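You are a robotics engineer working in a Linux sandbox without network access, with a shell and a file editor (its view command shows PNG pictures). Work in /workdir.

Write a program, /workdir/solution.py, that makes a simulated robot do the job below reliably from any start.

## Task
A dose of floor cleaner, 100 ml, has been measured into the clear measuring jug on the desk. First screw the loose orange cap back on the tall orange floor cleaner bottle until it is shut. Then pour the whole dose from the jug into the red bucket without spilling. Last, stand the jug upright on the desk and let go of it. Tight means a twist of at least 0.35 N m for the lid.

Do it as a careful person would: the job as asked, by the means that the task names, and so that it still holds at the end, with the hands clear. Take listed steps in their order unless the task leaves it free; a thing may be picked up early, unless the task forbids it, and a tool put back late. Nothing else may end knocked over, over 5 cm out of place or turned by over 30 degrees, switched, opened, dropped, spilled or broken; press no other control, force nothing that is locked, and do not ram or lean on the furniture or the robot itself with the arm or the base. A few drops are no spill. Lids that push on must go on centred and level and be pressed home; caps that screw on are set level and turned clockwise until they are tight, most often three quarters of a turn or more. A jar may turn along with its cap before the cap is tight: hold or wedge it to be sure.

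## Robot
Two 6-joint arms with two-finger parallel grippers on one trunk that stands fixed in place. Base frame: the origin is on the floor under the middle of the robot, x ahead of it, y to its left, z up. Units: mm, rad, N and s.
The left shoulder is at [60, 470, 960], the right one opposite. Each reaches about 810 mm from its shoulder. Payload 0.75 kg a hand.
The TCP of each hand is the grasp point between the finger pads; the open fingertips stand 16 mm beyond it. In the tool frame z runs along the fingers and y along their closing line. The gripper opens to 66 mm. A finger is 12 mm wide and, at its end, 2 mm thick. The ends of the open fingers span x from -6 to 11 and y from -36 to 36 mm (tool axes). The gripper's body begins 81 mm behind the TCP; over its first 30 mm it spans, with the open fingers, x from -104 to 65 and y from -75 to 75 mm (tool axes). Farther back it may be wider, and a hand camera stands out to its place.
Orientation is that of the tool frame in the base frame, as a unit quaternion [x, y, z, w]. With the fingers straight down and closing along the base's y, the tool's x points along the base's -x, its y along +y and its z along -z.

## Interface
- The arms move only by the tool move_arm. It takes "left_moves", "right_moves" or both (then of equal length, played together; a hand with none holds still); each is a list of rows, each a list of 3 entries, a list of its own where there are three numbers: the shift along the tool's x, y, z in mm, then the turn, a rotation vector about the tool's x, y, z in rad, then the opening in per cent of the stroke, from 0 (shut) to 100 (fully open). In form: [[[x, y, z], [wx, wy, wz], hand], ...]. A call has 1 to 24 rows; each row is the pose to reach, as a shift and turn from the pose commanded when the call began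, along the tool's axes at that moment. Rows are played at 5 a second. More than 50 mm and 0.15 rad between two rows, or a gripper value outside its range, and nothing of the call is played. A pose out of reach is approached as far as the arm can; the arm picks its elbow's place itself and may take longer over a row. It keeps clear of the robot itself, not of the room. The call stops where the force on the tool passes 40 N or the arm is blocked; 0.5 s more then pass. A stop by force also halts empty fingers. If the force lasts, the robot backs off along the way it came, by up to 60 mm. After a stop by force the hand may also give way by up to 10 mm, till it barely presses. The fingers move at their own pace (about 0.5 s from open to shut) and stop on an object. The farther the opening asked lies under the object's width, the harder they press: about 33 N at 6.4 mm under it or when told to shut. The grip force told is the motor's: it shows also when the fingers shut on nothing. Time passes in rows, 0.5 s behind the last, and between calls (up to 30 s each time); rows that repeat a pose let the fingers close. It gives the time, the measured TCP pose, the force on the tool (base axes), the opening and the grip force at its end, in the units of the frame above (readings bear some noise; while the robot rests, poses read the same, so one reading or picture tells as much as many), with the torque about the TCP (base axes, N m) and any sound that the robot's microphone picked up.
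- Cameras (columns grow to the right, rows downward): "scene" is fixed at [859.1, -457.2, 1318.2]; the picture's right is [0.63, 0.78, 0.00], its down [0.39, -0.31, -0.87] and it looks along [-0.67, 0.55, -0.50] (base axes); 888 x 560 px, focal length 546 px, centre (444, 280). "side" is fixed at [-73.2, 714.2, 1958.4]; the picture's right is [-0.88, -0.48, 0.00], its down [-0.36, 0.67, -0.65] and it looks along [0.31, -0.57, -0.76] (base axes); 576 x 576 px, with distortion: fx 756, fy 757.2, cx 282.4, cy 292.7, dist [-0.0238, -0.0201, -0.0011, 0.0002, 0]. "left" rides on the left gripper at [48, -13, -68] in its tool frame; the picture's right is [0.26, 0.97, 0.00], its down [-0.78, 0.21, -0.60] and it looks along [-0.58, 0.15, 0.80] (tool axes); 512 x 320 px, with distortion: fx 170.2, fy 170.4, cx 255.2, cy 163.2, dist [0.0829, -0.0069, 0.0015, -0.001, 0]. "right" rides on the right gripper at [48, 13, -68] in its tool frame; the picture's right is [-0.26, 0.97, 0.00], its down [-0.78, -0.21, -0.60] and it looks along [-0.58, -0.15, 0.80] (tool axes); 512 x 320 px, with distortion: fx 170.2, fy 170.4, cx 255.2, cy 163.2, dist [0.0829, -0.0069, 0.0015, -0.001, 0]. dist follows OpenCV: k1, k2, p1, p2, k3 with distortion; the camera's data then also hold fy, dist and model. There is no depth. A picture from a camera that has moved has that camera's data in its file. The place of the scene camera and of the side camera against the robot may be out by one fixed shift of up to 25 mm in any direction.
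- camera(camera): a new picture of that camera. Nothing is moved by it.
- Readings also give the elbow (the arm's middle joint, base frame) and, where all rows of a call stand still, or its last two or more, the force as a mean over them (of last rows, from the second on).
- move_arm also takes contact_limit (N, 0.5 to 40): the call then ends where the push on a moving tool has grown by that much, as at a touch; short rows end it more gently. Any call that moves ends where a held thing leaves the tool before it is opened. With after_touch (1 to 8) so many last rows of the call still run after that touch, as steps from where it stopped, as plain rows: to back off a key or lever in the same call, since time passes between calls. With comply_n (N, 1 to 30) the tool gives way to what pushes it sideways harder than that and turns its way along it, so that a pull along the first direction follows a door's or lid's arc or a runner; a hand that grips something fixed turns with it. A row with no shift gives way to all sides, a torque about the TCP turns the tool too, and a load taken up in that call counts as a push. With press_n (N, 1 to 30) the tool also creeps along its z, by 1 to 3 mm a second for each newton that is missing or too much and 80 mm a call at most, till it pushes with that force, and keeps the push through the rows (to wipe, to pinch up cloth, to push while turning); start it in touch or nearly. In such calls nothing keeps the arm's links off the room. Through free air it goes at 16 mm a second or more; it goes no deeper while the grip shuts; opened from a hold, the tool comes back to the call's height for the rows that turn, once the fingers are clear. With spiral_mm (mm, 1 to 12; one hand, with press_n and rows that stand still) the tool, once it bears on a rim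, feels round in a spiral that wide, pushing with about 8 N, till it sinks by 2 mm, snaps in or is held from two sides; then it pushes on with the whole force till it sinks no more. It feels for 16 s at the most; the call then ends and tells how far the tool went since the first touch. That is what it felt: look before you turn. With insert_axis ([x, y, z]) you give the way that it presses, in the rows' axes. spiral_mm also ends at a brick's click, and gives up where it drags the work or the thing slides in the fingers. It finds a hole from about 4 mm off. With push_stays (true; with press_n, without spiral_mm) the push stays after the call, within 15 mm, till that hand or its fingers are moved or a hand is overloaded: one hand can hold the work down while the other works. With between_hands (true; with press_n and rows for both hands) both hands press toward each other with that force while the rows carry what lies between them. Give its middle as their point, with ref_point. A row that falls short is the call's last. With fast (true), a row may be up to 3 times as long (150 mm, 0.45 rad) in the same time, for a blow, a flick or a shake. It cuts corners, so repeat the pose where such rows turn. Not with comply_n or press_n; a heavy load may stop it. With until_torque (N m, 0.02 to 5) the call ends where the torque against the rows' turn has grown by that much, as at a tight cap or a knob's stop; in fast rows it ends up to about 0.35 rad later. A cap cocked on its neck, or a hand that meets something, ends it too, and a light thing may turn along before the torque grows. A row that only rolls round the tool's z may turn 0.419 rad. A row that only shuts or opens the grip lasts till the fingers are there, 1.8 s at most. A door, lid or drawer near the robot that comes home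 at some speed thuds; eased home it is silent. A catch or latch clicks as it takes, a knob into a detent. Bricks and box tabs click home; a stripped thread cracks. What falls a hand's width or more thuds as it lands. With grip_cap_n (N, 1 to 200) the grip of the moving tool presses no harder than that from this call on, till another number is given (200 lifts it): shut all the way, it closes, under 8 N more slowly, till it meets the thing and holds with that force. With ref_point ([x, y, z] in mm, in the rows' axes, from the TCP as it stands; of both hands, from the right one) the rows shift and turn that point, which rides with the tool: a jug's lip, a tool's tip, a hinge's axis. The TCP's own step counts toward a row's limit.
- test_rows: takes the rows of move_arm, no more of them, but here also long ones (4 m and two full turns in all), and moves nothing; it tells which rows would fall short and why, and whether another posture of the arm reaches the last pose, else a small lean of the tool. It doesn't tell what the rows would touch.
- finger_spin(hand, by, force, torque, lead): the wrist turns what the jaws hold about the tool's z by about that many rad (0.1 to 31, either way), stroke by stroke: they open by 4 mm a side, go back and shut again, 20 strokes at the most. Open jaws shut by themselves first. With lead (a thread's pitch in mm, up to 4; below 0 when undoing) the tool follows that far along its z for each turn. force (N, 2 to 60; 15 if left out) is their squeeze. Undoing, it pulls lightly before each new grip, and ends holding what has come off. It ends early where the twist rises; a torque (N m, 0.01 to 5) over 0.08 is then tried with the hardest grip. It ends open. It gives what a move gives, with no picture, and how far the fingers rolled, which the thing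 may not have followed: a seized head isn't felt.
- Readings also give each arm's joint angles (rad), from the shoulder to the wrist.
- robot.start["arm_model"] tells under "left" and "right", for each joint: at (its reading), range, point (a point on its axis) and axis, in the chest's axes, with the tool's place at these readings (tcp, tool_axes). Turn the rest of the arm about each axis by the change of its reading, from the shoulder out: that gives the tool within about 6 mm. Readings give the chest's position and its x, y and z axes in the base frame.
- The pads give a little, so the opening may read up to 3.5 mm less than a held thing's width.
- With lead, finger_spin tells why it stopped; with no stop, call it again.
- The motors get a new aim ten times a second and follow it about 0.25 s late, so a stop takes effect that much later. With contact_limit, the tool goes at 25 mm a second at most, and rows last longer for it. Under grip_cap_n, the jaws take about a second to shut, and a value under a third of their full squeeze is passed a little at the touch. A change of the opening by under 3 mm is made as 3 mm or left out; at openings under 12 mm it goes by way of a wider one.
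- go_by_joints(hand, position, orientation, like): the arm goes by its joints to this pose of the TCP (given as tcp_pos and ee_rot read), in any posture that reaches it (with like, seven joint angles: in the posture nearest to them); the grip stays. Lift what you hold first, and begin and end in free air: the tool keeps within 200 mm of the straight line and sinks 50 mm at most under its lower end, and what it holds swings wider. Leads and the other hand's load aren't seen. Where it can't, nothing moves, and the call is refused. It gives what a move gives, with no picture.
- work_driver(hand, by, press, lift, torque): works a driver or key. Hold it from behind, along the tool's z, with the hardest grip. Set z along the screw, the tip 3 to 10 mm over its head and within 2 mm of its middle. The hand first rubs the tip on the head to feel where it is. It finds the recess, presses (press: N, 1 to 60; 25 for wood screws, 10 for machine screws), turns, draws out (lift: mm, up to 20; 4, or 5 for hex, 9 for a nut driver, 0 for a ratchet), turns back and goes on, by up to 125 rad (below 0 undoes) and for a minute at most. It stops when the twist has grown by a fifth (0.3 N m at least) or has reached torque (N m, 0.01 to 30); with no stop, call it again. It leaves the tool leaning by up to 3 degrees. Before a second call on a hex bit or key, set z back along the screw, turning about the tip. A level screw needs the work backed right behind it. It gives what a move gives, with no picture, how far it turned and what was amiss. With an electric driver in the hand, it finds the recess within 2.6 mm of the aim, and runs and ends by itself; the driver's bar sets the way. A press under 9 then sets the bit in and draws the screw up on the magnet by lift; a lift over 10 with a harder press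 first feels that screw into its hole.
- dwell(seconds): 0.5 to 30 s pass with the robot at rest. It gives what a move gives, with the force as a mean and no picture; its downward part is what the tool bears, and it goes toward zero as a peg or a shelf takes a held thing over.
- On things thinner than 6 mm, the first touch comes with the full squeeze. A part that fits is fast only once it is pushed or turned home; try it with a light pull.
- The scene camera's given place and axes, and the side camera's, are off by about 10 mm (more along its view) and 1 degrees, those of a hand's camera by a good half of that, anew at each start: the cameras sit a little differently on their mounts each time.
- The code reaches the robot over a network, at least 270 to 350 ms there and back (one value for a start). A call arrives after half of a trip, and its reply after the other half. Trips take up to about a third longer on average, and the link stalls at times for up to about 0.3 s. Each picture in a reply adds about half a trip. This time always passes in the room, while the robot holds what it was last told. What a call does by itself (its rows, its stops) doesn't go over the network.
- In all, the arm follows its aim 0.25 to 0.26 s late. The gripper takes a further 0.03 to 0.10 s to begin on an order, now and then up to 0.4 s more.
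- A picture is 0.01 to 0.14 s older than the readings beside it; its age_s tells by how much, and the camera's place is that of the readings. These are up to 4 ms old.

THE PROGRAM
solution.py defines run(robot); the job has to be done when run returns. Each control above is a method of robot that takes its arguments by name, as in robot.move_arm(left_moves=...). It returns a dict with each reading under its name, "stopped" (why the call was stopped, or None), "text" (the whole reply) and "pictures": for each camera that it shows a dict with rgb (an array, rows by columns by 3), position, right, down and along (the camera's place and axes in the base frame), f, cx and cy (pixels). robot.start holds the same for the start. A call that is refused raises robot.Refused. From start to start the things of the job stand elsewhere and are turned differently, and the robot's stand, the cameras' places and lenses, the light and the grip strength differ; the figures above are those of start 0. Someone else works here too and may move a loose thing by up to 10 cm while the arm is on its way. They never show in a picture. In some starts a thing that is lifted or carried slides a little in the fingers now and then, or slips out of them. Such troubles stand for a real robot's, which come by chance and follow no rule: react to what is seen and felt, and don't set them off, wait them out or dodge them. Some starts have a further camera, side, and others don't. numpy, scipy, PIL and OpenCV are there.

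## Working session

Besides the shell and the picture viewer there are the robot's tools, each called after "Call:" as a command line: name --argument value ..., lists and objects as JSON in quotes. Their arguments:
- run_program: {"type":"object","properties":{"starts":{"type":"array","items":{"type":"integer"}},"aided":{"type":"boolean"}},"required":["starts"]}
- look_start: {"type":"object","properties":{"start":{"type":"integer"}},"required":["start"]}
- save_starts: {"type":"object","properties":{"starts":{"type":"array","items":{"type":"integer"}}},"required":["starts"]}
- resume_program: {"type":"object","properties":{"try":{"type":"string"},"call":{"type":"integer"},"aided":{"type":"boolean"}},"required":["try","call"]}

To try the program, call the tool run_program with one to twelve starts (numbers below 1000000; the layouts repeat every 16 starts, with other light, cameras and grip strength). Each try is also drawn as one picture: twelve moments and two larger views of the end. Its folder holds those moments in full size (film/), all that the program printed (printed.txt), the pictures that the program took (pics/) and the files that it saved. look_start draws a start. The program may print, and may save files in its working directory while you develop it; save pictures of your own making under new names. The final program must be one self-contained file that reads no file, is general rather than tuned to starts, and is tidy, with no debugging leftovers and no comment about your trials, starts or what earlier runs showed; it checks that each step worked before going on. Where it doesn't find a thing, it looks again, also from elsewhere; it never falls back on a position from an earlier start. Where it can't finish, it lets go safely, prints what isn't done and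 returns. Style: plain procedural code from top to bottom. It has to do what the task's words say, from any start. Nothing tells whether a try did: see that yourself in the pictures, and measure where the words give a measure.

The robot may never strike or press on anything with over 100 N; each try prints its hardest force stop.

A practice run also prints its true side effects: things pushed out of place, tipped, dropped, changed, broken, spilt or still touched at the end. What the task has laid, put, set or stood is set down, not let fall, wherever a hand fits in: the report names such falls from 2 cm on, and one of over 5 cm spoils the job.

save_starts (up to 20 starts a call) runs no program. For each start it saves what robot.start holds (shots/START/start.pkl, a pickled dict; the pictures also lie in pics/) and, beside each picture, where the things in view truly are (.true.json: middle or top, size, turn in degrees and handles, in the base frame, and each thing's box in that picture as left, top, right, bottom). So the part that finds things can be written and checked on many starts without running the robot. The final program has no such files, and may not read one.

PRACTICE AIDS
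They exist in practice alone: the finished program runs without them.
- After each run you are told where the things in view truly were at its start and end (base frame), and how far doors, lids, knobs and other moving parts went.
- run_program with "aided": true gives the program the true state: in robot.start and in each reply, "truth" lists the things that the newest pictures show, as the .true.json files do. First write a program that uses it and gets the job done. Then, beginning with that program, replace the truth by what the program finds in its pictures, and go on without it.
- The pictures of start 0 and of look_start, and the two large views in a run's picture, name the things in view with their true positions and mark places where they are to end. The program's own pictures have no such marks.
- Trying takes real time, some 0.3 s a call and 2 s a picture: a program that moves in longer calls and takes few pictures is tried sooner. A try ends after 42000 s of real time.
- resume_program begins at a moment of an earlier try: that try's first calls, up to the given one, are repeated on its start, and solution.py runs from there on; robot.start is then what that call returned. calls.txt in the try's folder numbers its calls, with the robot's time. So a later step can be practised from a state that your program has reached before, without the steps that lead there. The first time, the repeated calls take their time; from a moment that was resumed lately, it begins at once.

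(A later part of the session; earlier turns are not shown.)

```bash
cd /workdir && cat src/a_math.py src/b_pic.py src/g_look.py
```

```text
"""Screw the cap on the cleaner bottle, pour the jug into the bucket and stand the jug back on the desk.

Lengths are in mm and angles in rad. A pose is a pair (position, rotation matrix) in the base frame.
"""
from itertools import product
from operator import itemgetter

import cv2
import numpy as np
from scipy.linalg import block_diag
from scipy.spatial.distance import cdist
from scipy.spatial.transform import Rotation

UP = np.array([0.0, 0.0, 1.0])


class Failed(Exception):
    """A step went wrong in a way that it cannot put right by itself."""


# ---------------------------------------------------------------- small geometry

def unit(v):
    return np.asarray(v, float) / np.maximum(np.linalg.norm(v, axis=-1, keepdims=True), 1e-9)


def wrap(angle):
    return (angle + np.pi) % (2 * np.pi) - np.pi


def heading(v):
    return np.arctan2(v[..., 1], v[..., 0])


def toward(angle):
    return np.array([np.cos(angle), np.sin(angle), 0.0])


def at_height(p, z):
    return np.array([p[0], p[1], z], float)


def rot(vector):
    return Rotation.from_rotvec(vector).as_matrix()


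def rot_vector(R):
    return Rotation.from_matrix(R).as_rotvec()


def rot_y(angle):
    return rot(np.multiply.outer(angle, [0.0, 1.0, 0.0]))


def rot_z(angle):
    return rot(np.multiply.outer(angle, UP))


def ring(a, z, b=None, power=2.0, n=72):
    """Points of a level circle, or of a rounded oval with half axes a and b."""
    t = np.arange(n) * 2 * np.pi / n
    r = (np.abs(np.cos(t)) ** power + np.abs(np.sin(t)) ** power) ** (-1 / power)
    return np.column_stack([a * r * np.cos(t), (b or a) * r * np.sin(t), np.full(n, float(z))])


def solve(residual, x, prior, doubt):
    """Robust Gauss-Newton fit from x, with a prior of covariance doubt; residuals are in units of their noise.

    Gives the fit and its covariance."""
    root = np.linalg.cholesky(doubt)
    for _ in range(3):
        r = residual(x)
        J = np.column_stack([(residual(x + 1e-3 * d) - r) * 1e3 for d in root.T])
        w = 1 / (1 + (r / 2) ** 2)
        gain = root @ np.linalg.inv(J.T @ (J * w[:, None]) + np.eye(len(x)))
        x = x - gain @ (J.T @ (w * r) + np.linalg.solve(root, x - prior))
    return x, gain @ root.T


def variances(*sigmas):
    return np.diag(np.square(sigmas))


# ---------------------------------------------------------------- pictures

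def make_view(picture):
    """A picture with its camera model and maps of how orange, red and blue each pixel is."""
    u, _, vt = np.linalg.svd(np.column_stack([picture['right'], picture['down'], picture['along']]))
    image = picture['rgb'].astype(np.float32)
    r, g, b = cv2.split(cv2.GaussianBlur(image, (0, 0), 0.7) + 6)
    warm, yellow, cold = (r - g) / (r + g), (g - b) / (g + b), (b - r) / (b + r)
    orange = np.clip(np.minimum((warm - 0.12) / 0.15, (yellow - 0.18) / 0.25), 0, 1)
    return dict(image=image, p=np.array(picture['position'], float), R=u @ vt,
                focal=np.array([picture['f'], picture.get('fy', picture['f'])]),
                centre=np.array([picture['cx'], picture['cy']]), dist=np.array(picture.get('dist', np.zeros(5)), float),
                orange=orange, labelled=cv2.morphologyEx(orange, cv2.MORPH_CLOSE, np.ones((7, 7))),
                red=np.clip(np.minimum((warm - 0.2) / 0.2, (0.28 - yellow) / 0.15), 0, 1),
                blue=np.interp(cold, [-0.25, -0.05, 0.15], [0, 0.4, 1]).astype(np.float32),
                warm=np.clip((warm - 0.06) / 0.2, 0, 1), redness=1.4 * (image[..., 0] - image[..., 1]),
                dark=1 - np.sqrt(image.max(2) / 255),
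                haze=np.log(b + 20) - 0.6 * np.log(r + 20), clear=np.pad(np.ones_like(r)[3:-3, 3:-3], 3))


def project(view, points):
    X = (points - view['p']) @ view['R']
    depth = np.maximum(X[..., 2], 0.35 * np.hypot(X[..., 0], X[..., 1]) + 1e-6)
    x, y = X[..., 0] / depth, X[..., 1] / depth
    k1, k2, p1, p2, k3 = view['dist']
    q = np.minimum(x * x + y * y, 4)
    s = 1 + q * (k1 + q * (k2 + q * k3))
    return view['centre'] + view['focal'] * np.stack([x * s + 2 * p1 * x * y + p2 * (q + 2 * x * x),
                                                      y * s + 2 * p2 * x * y + p1 * (q + 2 * y * y)], -1)


def sample(image, uv):
    flat = uv.reshape(-1, 2).astype(np.float32)
    block = np.resize(flat, (len(flat) // 1000 + 1, 1000, 2))
    values = cv2.remap(image, block, None, cv2.INTER_LINEAR, borderMode=cv2.BORDER_REPLICATE)
    return values.reshape((-1,) + image.shape[2:])[:len(flat)].reshape(uv.shape[:-1] + image.shape[2:])


def hidden_by(view, parts, border=3):
    """The view with whatever lies behind these convex parts marked as not clear."""
    clear = view['clear'].copy()
    for part in parts:
        cv2.fillConvexPoly(clear, cv2.convexHull(np.round(project(view, part)).astype(np.int32)), 0.0)
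    return dict(view, clear=cv2.erode(clear, np.ones((2 * border + 1,) * 2)))


def normals(uv, ahead):
    along = unit(ahead - uv)
    return np.stack([along[..., 1], -along[..., 0]], -1)


def hull(view, points, n):
    """n evenly spread points on the convex outline of a solid, and their outward normals in the picture."""
    uv = project(view, points)
    k = cv2.convexHull(uv.astype(np.float32), returnPoints=False, clockwise=False)[:, 0]
    k = np.r_[k, k[0]]
    length = np.r_[0, np.cumsum(np.linalg.norm(np.diff(uv[k], axis=0), axis=1) + 1e-9)]
    s = (np.arange(n) + 0.5) / n * length[-1]
    i = np.searchsorted(length, s) - 1
    share = ((s - length[i]) / (length[i + 1] - length[i]))[:, None]
    return points[k[i]] * (1 - share) + points[k[i + 1]] * share, normals(uv[k[i]], uv[k[i + 1]])


def outline(view, parts, n):
    """The outline of several convex parts taken together."""
    hulls = [hull(view, part, n) for part in parts]
    points, normal = np.vstack([h[0] for h in hulls]), np.vstack([h[1] for h in hulls])
    uv = project(view, points)
    depth = ((uv * normal).sum(1) - uv @ normal.T).reshape(len(uv), len(parts), n).min(2)
    outer = depth.max(1) < 0.3
    return points[outer], normal[outer]


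def find_edges(view, uv, normal, span, colour):
    """The clearest step along each normal, and its weight.

    With a colour, only steps out of that colour count; 'glint' asks for a thin bright line instead."""
    t = np.arange(-span - 1.5, span + 1.51, 0.25)
    line = uv[:, None] + normal[:, None] * t[:, None]
    profile = np.atleast_3d(sample(view['redness' if colour == 'warm' else 'image'], line))
    step = np.linalg.norm(profile[:, 2:-10] - profile[:, 10:-2], axis=2)
    if colour == 'glint':
        step = (profile[:, 6:-6] - np.maximum(profile[:, :-12], profile[:, 12:])).sum(2).clip(0)
    elif colour:
        inner, outer = (np.maximum(sample(view[colour], line), sample(view[colour], line + d * normal[:, None]))
                        for d in (-2, 2))
        step *= np.clip(3 * (inner[:, :-12] - outer[:, 12:]), 0, 1)
    t = t[6:-6]
    k, top = step.argmax(1), step.max(1)
    w = np.maximum(step - 0.7 * top[:, None], 0) * (np.abs(t - t[k][:, None]) < 2) + 1e-9
    edge = uv + normal * ((w * t).sum(1) / w.sum(1))[:, None]
    clear = (sample(view['clear'], uv) > 0.9) & (sample(view['clear'], edge) > 0.9)
    return edge, np.clip((top - 6) / 20, 0, 1) * (k > 0) * (k < len(t) - 1) * clear


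# ---------------------------------------------------------------- looking

LOOSE, CAPPED = ('bucket', 'bottle', 'jug', 'cap'), ('bucket', 'shut', 'jug')
FIXED_DOUBT = variances(0.01, 0.01, 15, 0.015, 0.015, 1e-5)
MOUNT_DOUBT = variances(5, 5, 5, 0.008, 0.008, 0.008)
BIAS_WANDER = variances(0.003, 0.003, 0.003, 0.006, 0.006, 0.006)
CORNERS = unit(np.array([d for d in product((-1, 0, 1), repeat=3) if any(d)]))


def on_tool(arm, points):
    return arm['p'] + np.asarray(points, float) @ arm['R'].T


def carried(arm, points):
    """Where these points of the thing in the hand are."""
    return on_tool(arm, arm['load']['p'] + points @ arm['load']['R'].T)


def remounted(view, arm, mount):
    """The view with its camera shifted by mount[:3] and turned by mount[3:], in tool axes."""
    return placed(view, np.r_[arm['R'] @ mount[:3], arm['R'] @ mount[3:]])


def fit_mount(arm, view):
    """Where the hand's camera truly sits, from the edges of the open fingers."""
    h, points, ahead = arm['width'] / 2, [], []
    for s in (-1, 1):
        back, middle, front = np.array([[8.9, s * (h + 1.9), 12.4], [8.9, s * (h + 0.15), 12.4], [-0.9, s * (h + 0.15), 12.4]])
        for a, b, n in ((back + [6.6, s * 11.7, -30], back, 24), (middle, front, 12), (front, front + [-9.9, s * 2.4, -30], 24)):
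            points.append(np.linspace(0.88 * a + 0.12 * b, 0.12 * a + 0.88 * b, n))
            ahead.append(points[-1] - s * unit(b - a))
    points = on_tool(arm, np.vstack(points))
    normal = normals(project(view, points), project(view, on_tool(arm, np.vstack(ahead))))
    shifts = np.array(list(product(np.arange(-16, 16.1, 1.33), repeat=3)))
    uv = project(view, points[::2] - (shifts @ arm['R'].T)[:, None])
    step = sample(view['dark'], uv - 3 * normal[::2]) - sample(view['dark'], uv + 3 * normal[::2])
    score, fits = np.clip(step, -0.12, 0.2).mean(1), []

    def misses(mount):
        return ((project(remounted(view, arm, mount), points) - edge) * normal).sum(1)

    for _ in range(6):
        mount = np.r_[shifts[score.argmax()], 0, 0, 0]
        score[np.linalg.norm((shifts - mount[:3]) * [1, 1, 0.6], axis=1) < 4] = -1
        for span in (4, 3, 2, 2):
            edge, weight = find_edges(view, project(remounted(view, arm, mount), points), normal, span, 'dark')
            mount = solve(lambda mount: misses(mount) * weight / 0.3, mount, np.zeros(6), MOUNT_DOUBT)[0]
        fits.append((np.mean((np.abs(misses(mount)) < 0.7) & (weight > 0)) - 0.01 * np.sum(mount ** 2 / np.diag(MOUNT_DOUBT)), mount))
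    return max(fits, key=itemgetter(0))[1]


def ball_parts(arm, margin=0.0):
    centres, radii = balls_of(arm)
    return list(centres[0, :, None] + (radii[:, None, None] + margin) * CORNERS)


def hand_view(arm):
    """A new picture of the hand's camera, with the fingers and the other arm marked as hiding."""
    hand = arm['hand']
    picture = arm['robot'].camera(camera=hand)['pictures'][hand]
    turn = arm['R'] @ forward(hand, arm['q'] - arm['bias'])[1].T
    picture = dict(picture, position=arm['p'] + turn @ np.subtract(picture['position'], arm['reply'][hand + '_tcp_pos']),
                   **{axis: turn @ picture[axis] for axis in ('right', 'down', 'along')})
    if arm['width'] > OPEN - 1 and len(arm['backdrops']) < 8:
        arm['backdrops'].append(picture['rgb'])
        arm['mount'] = fit_mount(arm, make_view(dict(picture, rgb=np.mean(arm['backdrops'], 0))))
    view = remounted(make_view(picture), arm, arm['mount'])
    finger = np.array([[-0.9, 0, 12.4], [8.9, 0, 12.4], [8.9, 2, 12.4], [22, 25, -48], [-21, 5, -48], [28, 5, -48], [-21, 25, -48]])
    parts = [on_tool(arm, (finger + [0, arm['width'] / 2, 0]) * [1, s, 1]) for s in (-1, 1)]
    parts += [part for part in ball_parts(arm['other']) if (part[0] - view['p']) @ view['R'][:, 2] > 60]
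    return hidden_by(view, parts)


def note(arm, view, spots, shift=0.0):
    """Note where the things are in this view. The jug's heading goes by all views since the last survey."""
    if 'jug' in spots:
        arm['memory']['votes'] += handle_votes(view, spots)
    arm['things'].update({name: spot + shift for name, spot in spots.items()})
    if 'jug' in spots:
        arm['things']['jug'][2] = jug_heading(arm['memory']['votes'])[0]


def look(arm, needed=None, wanted=(), adrift=1.0):
    """Look with the hand's camera, and correct the joints' bias and the things' spots by a Kalman step.

    The known things may all be adrift together by so many mm. Gives the names of the things seen."""
    things, (p, R) = arm['things'], forward(arm['hand'], np.vstack([arm['q'], arm['q'] + 1e-4 * np.eye(6)]))
    view = hidden_by(hand_view(arm), [carried(arm, part) for part in SOLIDS[arm['load']['name']]] if arm['load'] else [], 0)
    turns = rot_vector(R[1:] @ R[0].T)
    motion = 1e4 * np.hstack([p[1:] - p[0] + np.cross(turns, view['p'] - p[0]), turns]).T
    doubt, drift = arm['doubt'] + BIAS_WANDER, variances(adrift, adrift, 0.5, 0.001, 0.001, 0.001)
    before = motion @ doubt @ motion.T + drift
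    fix, after, spots = find_things(view, {name: things[name] for name in things if name not in wanted}, wanted, before)
    if needed and needed not in spots:
        raise Failed(f'the {needed} is not where it was')
    note(arm, placed(view, fix), spots)
    shift, gain = at_height(drift @ np.linalg.solve(before, fix), 0), doubt @ motion.T @ np.linalg.inv(before)
    things.update({name: spot - shift for name, spot in things.items()})
    arm.update(bias=arm['bias'] + gain @ fix, aim=arm['aim'] + gain @ fix, doubt=doubt - gain @ (before - after) @ gain.T)
    read(arm, arm['reply'])
    return set(spots)


def fixed_view(arm, camera):
    view = make_view(arm['robot'].camera(camera=camera)['pictures'][camera])
    return hidden_by(view, ball_parts(arm, 8) + ball_parts(arm['other'], 8), 1)


def alarm(arm, words):
    """Begin the step anew for what a picture seems to show, unless it has twice been looked into already."""
    arm['memory']['alarms'].append(words)
    if arm['memory']['alarms'].count(words) <= 2:
        raise Failed(words)


def check_unmoved(arm, names):
    """Make sure, as far as the fixed cameras see, that these things still stand where they did at the last survey."""
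    names, shifts = set(names), level_shifts(111, 3)
    near = np.linalg.norm(shifts, axis=1) < 10
    for camera, (fix, spots) in arm['memory']['fixed'].items():
        view = placed(fixed_view(arm, camera), fix) if names & set(spots) else None
        for name in names & set(spots):
            tall = [part for other in spots if name in LOW and other not in LOW for part in solid(other, spots[other])]
            filled, clear = fill(hidden_by(view, tall, 0), name, spots[name], shifts)
            if clear[near].min() > 0.4:
                names.remove(name)
                if filled.max() > max(1.15 * filled[near].max() + 0.1, 0.4):
                    alarm(arm, f'the {name} has been moved')


def lookout(arm, target, aside):
    """A high pose from which the hand's camera has the target ahead of its fingers."""
    outward = target[:2] - shoulder(arm['hand'])[:2]
    back = np.clip(np.linalg.norm(outward) - 400, 40, 240)
    return at_height(target[:2] - back * unit(outward), 1120), hand_down(heading(outward) + aside, back / 550)


def survey(right, left, names):
    """Find these things with the fixed cameras. Then look at them from above with each hand, from several places if need be."""
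    things, memory = right['things'], right['memory']
    for arm in (left, right):
        park(arm)
        arm['doubt'] = 0.9 * arm['doubt'] + 0.1 * BIAS_DOUBT
    memory.update(votes=np.zeros(len(HEADINGS)), fixed={})
    things.clear()
    for camera in ('side', 'scene'):
        if camera in right['robot'].start['pictures']:
            view = fixed_view(right, camera)
            fix, _, spots = find_things(view, {}, names, FIXED_DOUBT)
            memory['fixed'] = {camera: (fix, spots), **memory['fixed']}
            apart = [at_height(things[name] - spots[name], 0) for name in spots if name in things]
            note(right, placed(view, fix), spots, np.median(apart, 0) if len(apart) > 1 else 0.0)
    unseen = set(names)
    for attempt, aside in enumerate((0.0, -0.3, 0.5, -0.6, 0.0, 0.0, 0.0)):
        spots = sorted((things[name] for name in unseen or ['jug'] if name in things), key=itemgetter(1))
        travel(right, lookout(right, spots[0] if spots and attempt < 4 else np.array([380.0, 200.0 * (attempt % 3) - 280]), aside))
        wanted = [name for name in unseen if name not in things or attempt > 3]
        unseen -= look(right, wanted=wanted, adrift=20 if unseen == set(names) else 4)
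        if attempt and not unseen and jug_heading(memory['votes'])[1] > 6 - 0.8 * attempt:
            return
    raise Failed(f"the {' and the '.join(sorted(unseen)) or 'handle of the jug'} cannot be found")


def take_bearings(left):
    """Bring the left hand over the things, to learn the bias of its joints before it goes in among them."""
    park(left['other'])
    for aside in (0.5, 0.0):
        travel(left, lookout(left, left['things']['jug'], aside))
        look(left)


def approach(arm, name, pose_at, distances=(110, 45)):
    """Close in along the tool's axis on the pose that pose_at gives for a thing's spot, looking and correcting on the way."""
    things = arm['things']
    travel(arm, backed(pose_at(things[name]), distances[0]))
    check_unmoved(arm, things)
    for distance in (*distances[1:], 12):
        look(arm, name)
        glide(arm, backed(pose_at(things[name]), distance), exact=True)
    glide(arm, pose_at(things[name]), step=4)
```

```bash
cd /workdir && cat src/c_find.py; cat dev/hook_rims.py dev/hook_feels.py; ls dev/rims2 dev/feels; cat dev/build.sh dev/log.py dev/wrap.py
```

```text
# ---------------------------------------------------------------- finding the things

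DESK = 730.0
MOUTH, NECK_TOP, CAP_SEAT = 236.0, 248.0, 231.0
CAP_HEIGHT, JUG_HEIGHT, BUCKET_HEIGHT = 24.0, 145.0, 265.0
BOTTLE_RINGS = [ring(a, MOUTH - depth, b, power) for depth, a, b, power in (
    (236, 43.5, 25.2, 2.6), (228, 48.9, 30.2, 2.6), (84, 49.2, 30.5, 2.6), (71, 47.9, 28.8, 2.6), (56, 42.2, 25.2, 2.5),
    (37, 30.1, 21.8, 2.3), (24, 22.7, 18.5, 2.1), (12, 16.5, 16.5, 2), (0, 16.5, 16.5, 2))]
HANDLE = np.array([[-r, 0, z] for r, z in ((67, 135), (73, 135), (79, 134), (85, 132), (90, 129), (94, 123), (96, 115),
                                           (97, 104), (97, 92), (97, 80), (97, 68), (97, 56), (97, 45))])
SPOUT = np.array([[r, 0, JUG_HEIGHT] for r in (62, 65, 68)])
JUG_WALL = np.vstack([ring(47, 0), ring(58, JUG_HEIGHT)])
JUG_RIM = ring(58, JUG_HEIGHT)[6:-5]
JUG_INSIDE = np.array([p for p in product(range(-57, 58, 3), range(-57, 58, 3), range(4, 100, 3)) if np.hypot(*p[:2]) < 47 + 0.075 * p[2]])
DOSE = 4300  # so many of these points lie in the liquid
HEADINGS = np.radians(np.arange(0, 360, 2))
SOLIDS = dict(
    bucket=[np.vstack([ring(97, 0), ring(119, 252)]), np.vstack([ring(129.5, 252), ring(129.5, 262)])],
    bottle=[np.vstack(BOTTLE_RINGS[a:b]) for a, b in ((0, 6), (5, 8), (7, 9))],
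    cap=[np.vstack([ring(19, 0), ring(19, 22), ring(17.5, CAP_HEIGHT)])],
    jug=[np.vstack([ring(46.2, 2), ring(48.4, 17.5)])])
SOLIDS['shut'] = [*SOLIDS['bottle'][:2], SOLIDS['cap'][0] + CAP_SEAT * UP]
OVAL, LOW = ('bottle', 'shut'), ('cap', 'jug')
COLOUR = dict(bucket='red', bottle='labelled', cap='orange', jug='blue', shut='labelled')
EDGE_COLOUR = dict(COLOUR, cap='warm')
ALIKE = 9  # so many neighbouring edge points err alike, and count as one
KNOWN_DOUBT, NEW_DOUBT = variances(4, 4, 0.12), variances(120, 120, 1.0)


def standing(points, spot):
    """Points of a thing's model when it stands on the desk at spot = (x, y, turn)."""
    c, s = np.cos(spot[2]), np.sin(spot[2])
    return points @ np.array([[c, s, 0], [-s, c, 0], [0, 0, 1]]) + [spot[0], spot[1], DESK]


def solid(name, spot):
    return [standing(part, spot) for part in SOLIDS[name]]


def fill(view, name, spot, shifts):
    """For each shift of a thing from its spot: how well its colour fills its outline and ends there, and how much of it is in view."""
    points, normal = outline(view, solid(name, spot), 30)
    inset = normal * np.maximum(1.8, 5 * view['focal'][0] / np.linalg.norm(points - view['p'], axis=1))[:, None]
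    uv = project(view, points + shifts[:, None])
    clear, colour = sample(view['clear'], uv), view[COLOUR[name]]
    inner = (sample(colour, uv - inset) + sample(colour, uv - 2.2 * inset)) / 2
    return (clear * (inner - sample(colour, uv + inset))).mean(1), clear.mean(1)


def level_shifts(radius, step):
    steps = np.arange(-radius, radius + 1, step)
    return np.array(list(product(steps, steps, [0.0])))


def search(view, name, near, radius, turns, step):
    """The best spot for a thing within radius of near, after its score."""
    shifts, found = level_shifts(radius, step), []
    for turn in turns:
        filled, clear = fill(view, name, (*near[:2], turn), shifts)
        score = filled / np.maximum(clear, 0.6)
        found.append((score.max(), np.r_[near[:2] + shifts[score.argmax(), :2], turn]))
    return max(found, key=itemgetter(0))


def search_desk(view, name):
    """Search all of the desk that the arms can work on."""
    turns = np.arange(8 if name in OVAL else 1) * np.pi / 8
    tiles = product(range(260, 561, 100), range(-400, 401, 100))
    spot = max((search(view, name, tile, 50, turns[::2], 7) for tile in tiles), key=itemgetter(0))[1]
    return search(view, name, spot, 12, turns, 3)


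def placed(view, fix):
    """The view with its camera shifted by fix[:3] and turned by fix[3:]."""
    return dict(view, p=view['p'] + fix[:3], R=rot(fix[3:]) @ view['R'])


def edge_model(view, name, spot):
    """Model points of a thing's edges in this view, with their normals and the colour that ends there."""
    points, normal = outline(view, solid(name, spot), 50 if name in OVAL else 90)
    edges = [((points - [spot[0], spot[1], DESK]) @ rot_z(spot[2]), normal, EDGE_COLOUR[name])]
    above, rim, colour = view['p'][2] - DESK - MOUTH, None, None
    if name == 'bottle' and above > 30:
        rim = ring(15.4 if above < 160 else 16.5, MOUTH)  # from close by, the inner edge of the rim is the clearer one
    elif name == 'jug' and np.linalg.norm(view['p'] - at_height(spot, DESK + JUG_HEIGHT)) < 230:
        rim, colour = JUG_RIM, 'glint'
    if rim is not None:
        uv = project(view, standing(rim, spot))
        edges.append((rim, normals(uv, uv + np.gradient(uv, axis=0)), colour))
    return edges


def fit(view, spots, known, doubt, start):
    """Fit the camera's fix, which has the covariance doubt, and the things' spots to the edges in the picture.

    Gives the fix, its covariance, the spots and, for each thing, the shares of its edges that are in view and that matched."""
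    names = list(spots)
    prior = np.concatenate([np.zeros(6), *spots.values()])
    doubt = block_diag(doubt, *(KNOWN_DOUBT if name in known else NEW_DOUBT for name in names))
    x = np.r_[start, prior[6:]]

    def where(x, k, points):
        return standing(points, x[6 + 3 * k:9 + 3 * k])

    def misses(x):
        camera = placed(view, x[:6])
        return np.concatenate([((project(camera, where(x, k, points)) - edge) * normal).sum(1)
                               for k, points, normal, edge in found]) / noise

    for span in (10, 7, 5, 3, 3, 3):
        seen, found, facts = placed(view, x[:6]), [], []
        for k, name in enumerate(names):
            for points, normal, colour in edge_model(seen, name, x[6 + 3 * k:9 + 3 * k]):
                uv, per_mm = project(seen, where(x, k, points)), view['focal'][0] / np.linalg.norm(where(x, k, points) - seen['p'], axis=1)
                edge, weight = find_edges(view, uv, normal, span, colour)
                found.append((k, points, normal, edge))
                facts.append([np.full(len(uv), k), sample(view['clear'], uv), weight, np.hypot(0.15 * span, 0.5 * per_mm)])
        owner, clear, weight, noise = np.hstack(facts)
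        x, left_over = solve(lambda x: misses(x) * weight, x, prior, doubt / ALIKE)
    matched = (np.abs(misses(x)) < 3.5) & (weight > 0)
    return (x[:6], ALIKE * left_over[:6, :6], {name: x[6 + 3 * k:9 + 3 * k] for k, name in enumerate(names)},
            {name: (clear[owner == k].mean(), matched[owner == k].mean()) for k, name in enumerate(names)})


def outline_match(view, points, shifts, colour):
    """For each shift of a convex solid that is seen from close by: how clearly the colour ends at its outline."""
    rim, normal = hull(view, points, 72)
    uv = project(view, rim + shifts[:, None])
    step = sample(view[colour], uv - 1.5 * normal) - sample(view[colour], uv + 1.5 * normal)
    return (sample(view['clear'], uv) * np.sqrt(step.clip(0))).mean(1)


def find_mouth(view, points, reach=9):
    """How far the bottle's dark mouth, seen from close by, is from where these points have it. None if it is not there."""
    rim, normal = hull(view, points, 72)
    steps, fits = np.arange(-reach, reach + 0.1, 1.5), []

    def misses(shift):
        return ((project(view, rim + shift) - edge) * normal).sum(1)

    for depth in steps[::2]:
        shifts = np.array(list(product(steps, steps, [depth]))) @ view['R'].T
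        shift = shifts[outline_match(view, points, shifts, 'dark').argmax()]
        for span in (3, 2, 2):
            edge, weight = find_edges(view, project(view, rim + shift), normal, span, 'dark')
            shift = solve(lambda shift: misses(shift) * weight / (0.2 * span), shift, np.zeros(3), np.eye(3) * (reach / 3) ** 2)[0]
        fits.append((np.mean(weight * np.exp(-misses(shift) ** 2)) - 0.03 * np.sum((shift / reach) ** 2), shift))
    match, shift = max(fits, key=itemgetter(0))
    return shift if match > 0.15 else None


def find_slide(view, points, axes, colour, play):
    """How far a held solid with these axes lies below where its points have it. It may lie aside by up to play."""
    aside = np.arange(-play, play + 0.1, 1.5)
    shifts = np.array(list(product(aside, aside, np.arange(-45.0, 15.0))))
    match = outline_match(view, points, shifts @ axes.T, colour) - ((shifts / [60, 60, 200]) ** 2).sum(1)
    return -shifts[match.argmax(), 2]


def handle_votes(view, spots):
    """Votes for and against each heading of the jug, by the faint ridge of haze that its handle and spout make."""
    spot, votes = spots['jug'], 0.0
    nearer = [name for name in spots if name not in LOW and np.linalg.norm(spots[name][:2] - view['p'][:2])
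              < np.linalg.norm(spot[:2] - view['p'][:2]) + 30]
    clear = hidden_by(view, [part for name in nearer for part in solid(name, spots[name])], 1)['clear']
    clear *= 0.35 + 0.65 * hidden_by(view, [standing(JUG_WALL, spot)], 0)['clear']
    for middle in (HANDLE[:6], HANDLE[6:], SPOUT):
        points = np.array([standing(middle, (*spot[:2], turn)) for turn in HEADINGS])
        uv, scale = project(view, points), view['focal'][0] / ((points - view['p']) @ view['R'][:, 2]).clip(20)
        along = np.gradient(uv, axis=1)
        across = normals(uv, uv + along) * scale[..., None]
        slack = np.array([0.0] if middle is SPOUT else [-4.0, 0.0, 4.0])
        places = uv + np.multiply.outer(np.add.outer([0, 16, -16], slack), across)
        haze = sample(view['haze'], places)
        left, right = haze[0] - haze[1:]
        on_liquid = sample(view['blue'], places[1:]).min(0) > 0.7
        ridge = np.where(on_liquid, np.minimum(np.abs(left), np.abs(right)) * (left * right > 0), np.minimum(left, right))
        weight = np.minimum(np.linalg.norm(along, axis=2) / (4 * scale), 1) * sample(clear, places[0]) * sample(view['clear'], places).min(0)
        votes = votes + (((np.clip(ridge / 0.06, 0, 1) - 0.3) * weight).sum(2) - np.abs(slack)[:, None] / 16).max(0)
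    return votes


def jug_heading(votes):
    """The heading of the jug's spout that has the most votes, and its lead over the other headings."""
    apart = wrap(HEADINGS - HEADINGS[votes.argmax()])
    weight = np.maximum(votes - votes.max() + 0.25 * np.ptp(votes), 0) * (np.abs(apart) < 0.25) + 1e-9 * (apart == 0)
    return wrap(HEADINGS[votes.argmax()] + apart @ weight / weight.sum()), votes.max() - votes[np.abs(apart) > 0.4].max()


def match_things(view, known, wanted, doubt, tip):
    """Search and fit the things, beginning with the camera tipped by so much. Gives the match and what find_things gives."""
    spots, start = dict(known), np.r_[0, 0, 0, tip]
    if known:
        spread = np.sqrt(max(doubt[0, 0], doubt[1, 1]) + 200 ** 2 * max(doubt[3, 3], doubt[4, 4]) + KNOWN_DOUBT[0, 0])
        shifts = level_shifts(min(3 * spread, 75), 3)
        score = sum(fill(placed(view, start), name, spot, shifts)[0] for name, spot in known.items())
        start[:3] = -shifts[(score - 0.02 * np.sum((shifts / spread) ** 2, 1)).argmax()]
    for name in sorted(wanted, key=lambda name: name in LOW):
        tall = [part for other in spots if name in LOW and other not in LOW for part in solid(other, spots[other])]
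        score, spot = search_desk(hidden_by(placed(view, start), tall, 1), name)
        if score > 0.38:
            spots[name] = spot
    while spots:
        fix, left_over, fitted, shares = fit(view, spots, known, doubt, start)
        match = {name: matched / max(in_view, 0.2 if name in known else 0.4) for name, (in_view, matched) in shares.items()}
        worst = min(match, key=match.get)
        if match[worst] > 0.4:
            return sum(np.sqrt(matched) for _, matched in shares.values()) - 0.02 * fix @ np.linalg.solve(doubt, fix), fix, left_over, fitted
        del spots[worst]
    return -np.inf, np.zeros(6), doubt, {}


def find_things(view, known, wanted, doubt):
    """Find the known things near their spots, which tells where the camera truly is, and the wanted ones anywhere on the desk.

    Gives the camera's fix, its covariance and the spots of the things found."""
    tips = [(0, 0, 0)] + [(0.045, 0, 0), (-0.045, 0, 0), (0, 0.045, 0), (0, -0.045, 0)] * int(doubt[3, 3] + doubt[4, 4] > 0.03 ** 2)
    return max((match_things(view, known, wanted, doubt, tip) for tip in tips), key=itemgetter(0))[1:]


_cj=check_jug; _hv=hand_view; VV=[]
def hand_view(arm):
    v=_hv(arm); VV[:]=[v]; return v
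def check_jug(left):
    r=_cj(left); v=VV[0]; t={t['name']:t for t in RB.L[RB.n][2].get('truth') or []}
    c=dict(run=RUN,n=RB.n,pic=RB.L[RB.n][2]['pictures']['left'],p=v['p'],R=v['R'],clear=v['clear']>.5,ap=left['p'],aR=left['R'],load=dict(left['load'],trail=None,p=left['load']['p'].copy()),jug=t.get('measuring jug'),res=r,width=left['width'],first=not left['load']['trail'])
    pickle.dump(c,open('/workdir/dev/rims2/%s_%03d.pkl'%(RUN.split('/')[-1],RB.n),'wb')); return r
_fd=feel_down; _pl=play; REC=[]
def play(arm,aims,**o):
    r=_pl(arm,aims,**o); REC.append((arm['p'][2],arm['reply'][arm['hand']+'_force'][2],*(arm['aim']-arm['q']),*arm['q'])); return r
def feel_down(arm,lowest):
    REC[:]=REC[-1:]; r=_fd(arm,lowest); A=np.array(REC); pickle.dump(dict(run=RUN,n=RB.n,A=A,lowest=lowest,name=arm['load']['name'],up=arm['lag_up'],down=arm['lag_down'],caller=sys._getframe(1).f_code.co_name),open('/workdir/dev/feels/%s_%03d.pkl'%(RUN.split('/')[-1],RB.n),'wb')); return r
dev/feels:
036_start14_051.pkl
036_start14_095.pkl
036_start14_116.pkl
036_start14_280.pkl
036_start14_345.pkl
036_start14_413.pkl
036_start14_474.pkl
036_start15_041.pkl
036_start15_086.pkl
036_start15_107.pkl
036_start15_267.pkl
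036_start1_050.pkl
036_start1_075.pkl
036_start1_201.pkl
036_start1_267.pkl
036_start1_331.pkl
036_start1_397.pkl
036_start1_460.pkl
036_start2_046.pkl
036_start2_107.pkl
036_start2_125.pkl
036_start2_277.pkl
036_start6_059.pkl
036_start6_104.pkl
036_start6_148.pkl
036_start6_166.pkl
036_start6_314.pkl
036_start8_044.pkl
036_start8_091.pkl
036_start8_115.pkl
036_start8_273.pkl
037_start17_046.pkl
037_start17_068.pkl
037_start17_217.pkl
037_start19_046.pkl
037_start19_068.pkl
037_start19_220.pkl
037_start20_042.pkl
037_start20_084.pkl
037_start20_102.pkl
037_start20_252.pkl
037_start21_041.pkl
037_start21_069.pkl
037_start21_212.pkl
037_start23_041.pkl
037_start23_061.pkl
037_start23_226.pkl
037_start27_048.pkl
037_start27_100.pkl
037_start27_121.pkl
037_start27_279.pkl
037_start30_052.pkl
037_start30_094.pkl
037_start30_116.pkl
037_start30_276.pkl
038_start17_047.pkl
038_start17_071.pkl
038_start17_230.pkl
038_start18_042.pkl
038_start18_084.pkl
038_start18_106.pkl
038_start18_251.pkl
038_start22_061.pkl
038_start22_103.pkl
038_start22_144.pkl
038_start22_165.pkl
038_start22_311.pkl
038_start26_045.pkl
038_start26_093.pkl
038_start26_115.pkl
038_start26_269.pkl
038_start28_043.pkl
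038_start28_087.pkl
038_start28_109.pkl
038_start28_271.pkl
038_start29_045.pkl
038_start29_090.pkl
038_start29_113.pkl
038_start29_280.pkl
038_start36_040.pkl
038_start36_082.pkl
038_start36_103.pkl
038_start36_259.pkl
038_start41_040.pkl
038_start41_084.pkl
038_start41_111.pkl
038_start41_247.pkl

dev/rims2:
036_start14_244.pkl
036_start14_247.pkl
036_start14_312.pkl
036_start14_315.pkl
036_start14_377.pkl
036_start14_380.pkl
036_start14_445.pkl
036_start14_448.pkl
036_start15_208.pkl
036_start15_211.pkl
036_start15_215.pkl
036_start15_218.pkl
036_start15_221.pkl
036_start15_231.pkl
036_start1_166.pkl
036_start1_169.pkl
036_start1_232.pkl
036_start1_235.pkl
036_start1_296.pkl
036_start1_299.pkl
036_start1_360.pkl
036_start1_363.pkl
036_start1_426.pkl
036_start1_429.pkl
036_start2_227.pkl
036_start2_230.pkl
036_start2_233.pkl
036_start2_236.pkl
036_start2_239.pkl
036_start2_249.pkl
036_start6_260.pkl
036_start6_263.pkl
036_start6_266.pkl
036_start6_270.pkl
036_start6_273.pkl
036_start6_283.pkl
036_start8_214.pkl
036_start8_217.pkl
036_start8_220.pkl
036_start8_223.pkl
036_start8_226.pkl
036_start8_236.pkl
037_start17_164.pkl
037_start17_167.pkl
037_start17_170.pkl
037_start17_174.pkl
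037_start17_177.pkl
037_start17_187.pkl
037_start19_166.pkl
037_start19_169.pkl
037_start19_172.pkl
037_start19_175.pkl
037_start19_178.pkl
037_start19_188.pkl
037_start20_199.pkl
037_start20_202.pkl
037_start20_205.pkl
037_start20_208.pkl
037_start20_211.pkl
037_start20_221.pkl
037_start21_168.pkl
037_start21_171.pkl
037_start21_175.pkl
037_start21_178.pkl
037_start21_181.pkl
037_start21_191.pkl
038_start17_165.pkl
038_start17_168.pkl
038_start17_171.pkl
038_start17_175.pkl
038_start17_178.pkl
038_start17_189.pkl
038_start17_203.pkl
038_start18_204.pkl
038_start18_207.pkl
038_start18_210.pkl
038_start18_213.pkl
038_start18_216.pkl
038_start18_226.pkl
038_start22_259.pkl
038_start22_262.pkl
038_start22_265.pkl
038_start22_269.pkl
038_start22_272.pkl
038_start22_283.pkl
038_start26_215.pkl
038_start26_218.pkl
038_start26_221.pkl
038_start26_224.pkl
038_start26_227.pkl
038_start26_237.pkl
038_start28_215.pkl
038_start28_218.pkl
038_start28_221.pkl
038_start28_224.pkl
038_start28_227.pkl
038_start28_237.pkl
038_start29_228.pkl
038_start29_231.pkl
038_start29_234.pkl
038_start29_237.pkl
038_start29_240.pkl
038_start29_250.pkl
038_start36_204.pkl
038_start36_207.pkl
038_start36_210.pkl
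038_start36_213.pkl
038_start36_216.pkl
038_start36_226.pkl
038_start41_210.pkl
038_start41_213.pkl
038_start41_216.pkl
038_start41_219.pkl
038_start41_222.pkl
038_start41_232.pkl
#!/bin/sh
cd /workdir && cat $(for f in src/*.py; do echo $f; done) "$@" > solution.py && python3 -m py_compile solution.py && rm -rf __pycache__
import pickle
class Log:
    def __init__(self, robot):
        self.r = robot; self.start = robot.start; self.Refused = robot.Refused; self.n = 0; self.last = robot.start
        self.f = open('log.pkl', 'wb'); pickle.dump(('start', {}, robot.start), self.f)
    def __getattr__(self, name):
        fn = getattr(self.r, name)
        def call(**kw):
            try: out = fn(**kw)
            except self.Refused as e: pickle.dump(('refused', kw, str(e)), self.f); self.n += 1; raise
            self.n += 1
            if name != 'camera': self.last = out
            if name != 'camera' and (out.get('stopped') and 'torque grew' not in out['stopped'] or 'out of reach' in out['text']): print(' !%d' % self.n, (out.get('stopped') or ': reach').split(': ')[1][:22], end=';')
            pickle.dump((name, kw, out), self.f); self.f.flush()
            return out
        return call
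_run, _feel, _blue, _stroke, _hook, _grasp = run, feel_down, check_jug, stroke, hook_cap, grasp
AH = []
def tru(arm):
    return {t['name'].split()[-1]: t for t in arm['robot'].last.get('truth') or []}
def hook_cap(right, R, ahead, neck):
    AH[:] = [ahead]; ok = _hook(right, R, ahead, neck); AH.clear(); print(' hook', ok, '#%d' % right['robot'].n); return ok
def feel_down(arm, lowest):
    r = _feel(arm, lowest); o = ' f%s%.0f' % ('' if r else '-no', arm['p'][2] - lowest)
    if AH and 'truth' in arm['robot'].start:
        T = {t['name'].split()[-1]: t for t in arm['robot'].r.camera(camera='right').get('truth') or []}
        if 'lid' in T and 'bottle' in T:
            c = np.array(T['lid']['centre']); d = c - T['bottle']['centre']
            o += ' u%.0f s%.0f z%.0f t%d' % (d @ AH[0], d @ np.cross(UP, AH[0]), c[2], T['lid'].get('tilt', -1))
    print(o, end=';'); return r
def check_jug(left):
    b = _blue(left); print(' %d/%.2f' % b, end=''); return b
def stroke(right, rest, turn):
    r = _stroke(right, rest, turn); print(' %.2f%s' % (r[0], '!' * r[1]), end=''); return r
def grasp(arm, name, width):
    try: _grasp(arm, name, width)
    finally: print(' %s#%d w%.1f' % (name, arm['robot'].n, arm['width']), end=';')
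def run(robot): _run(Log(robot))
```

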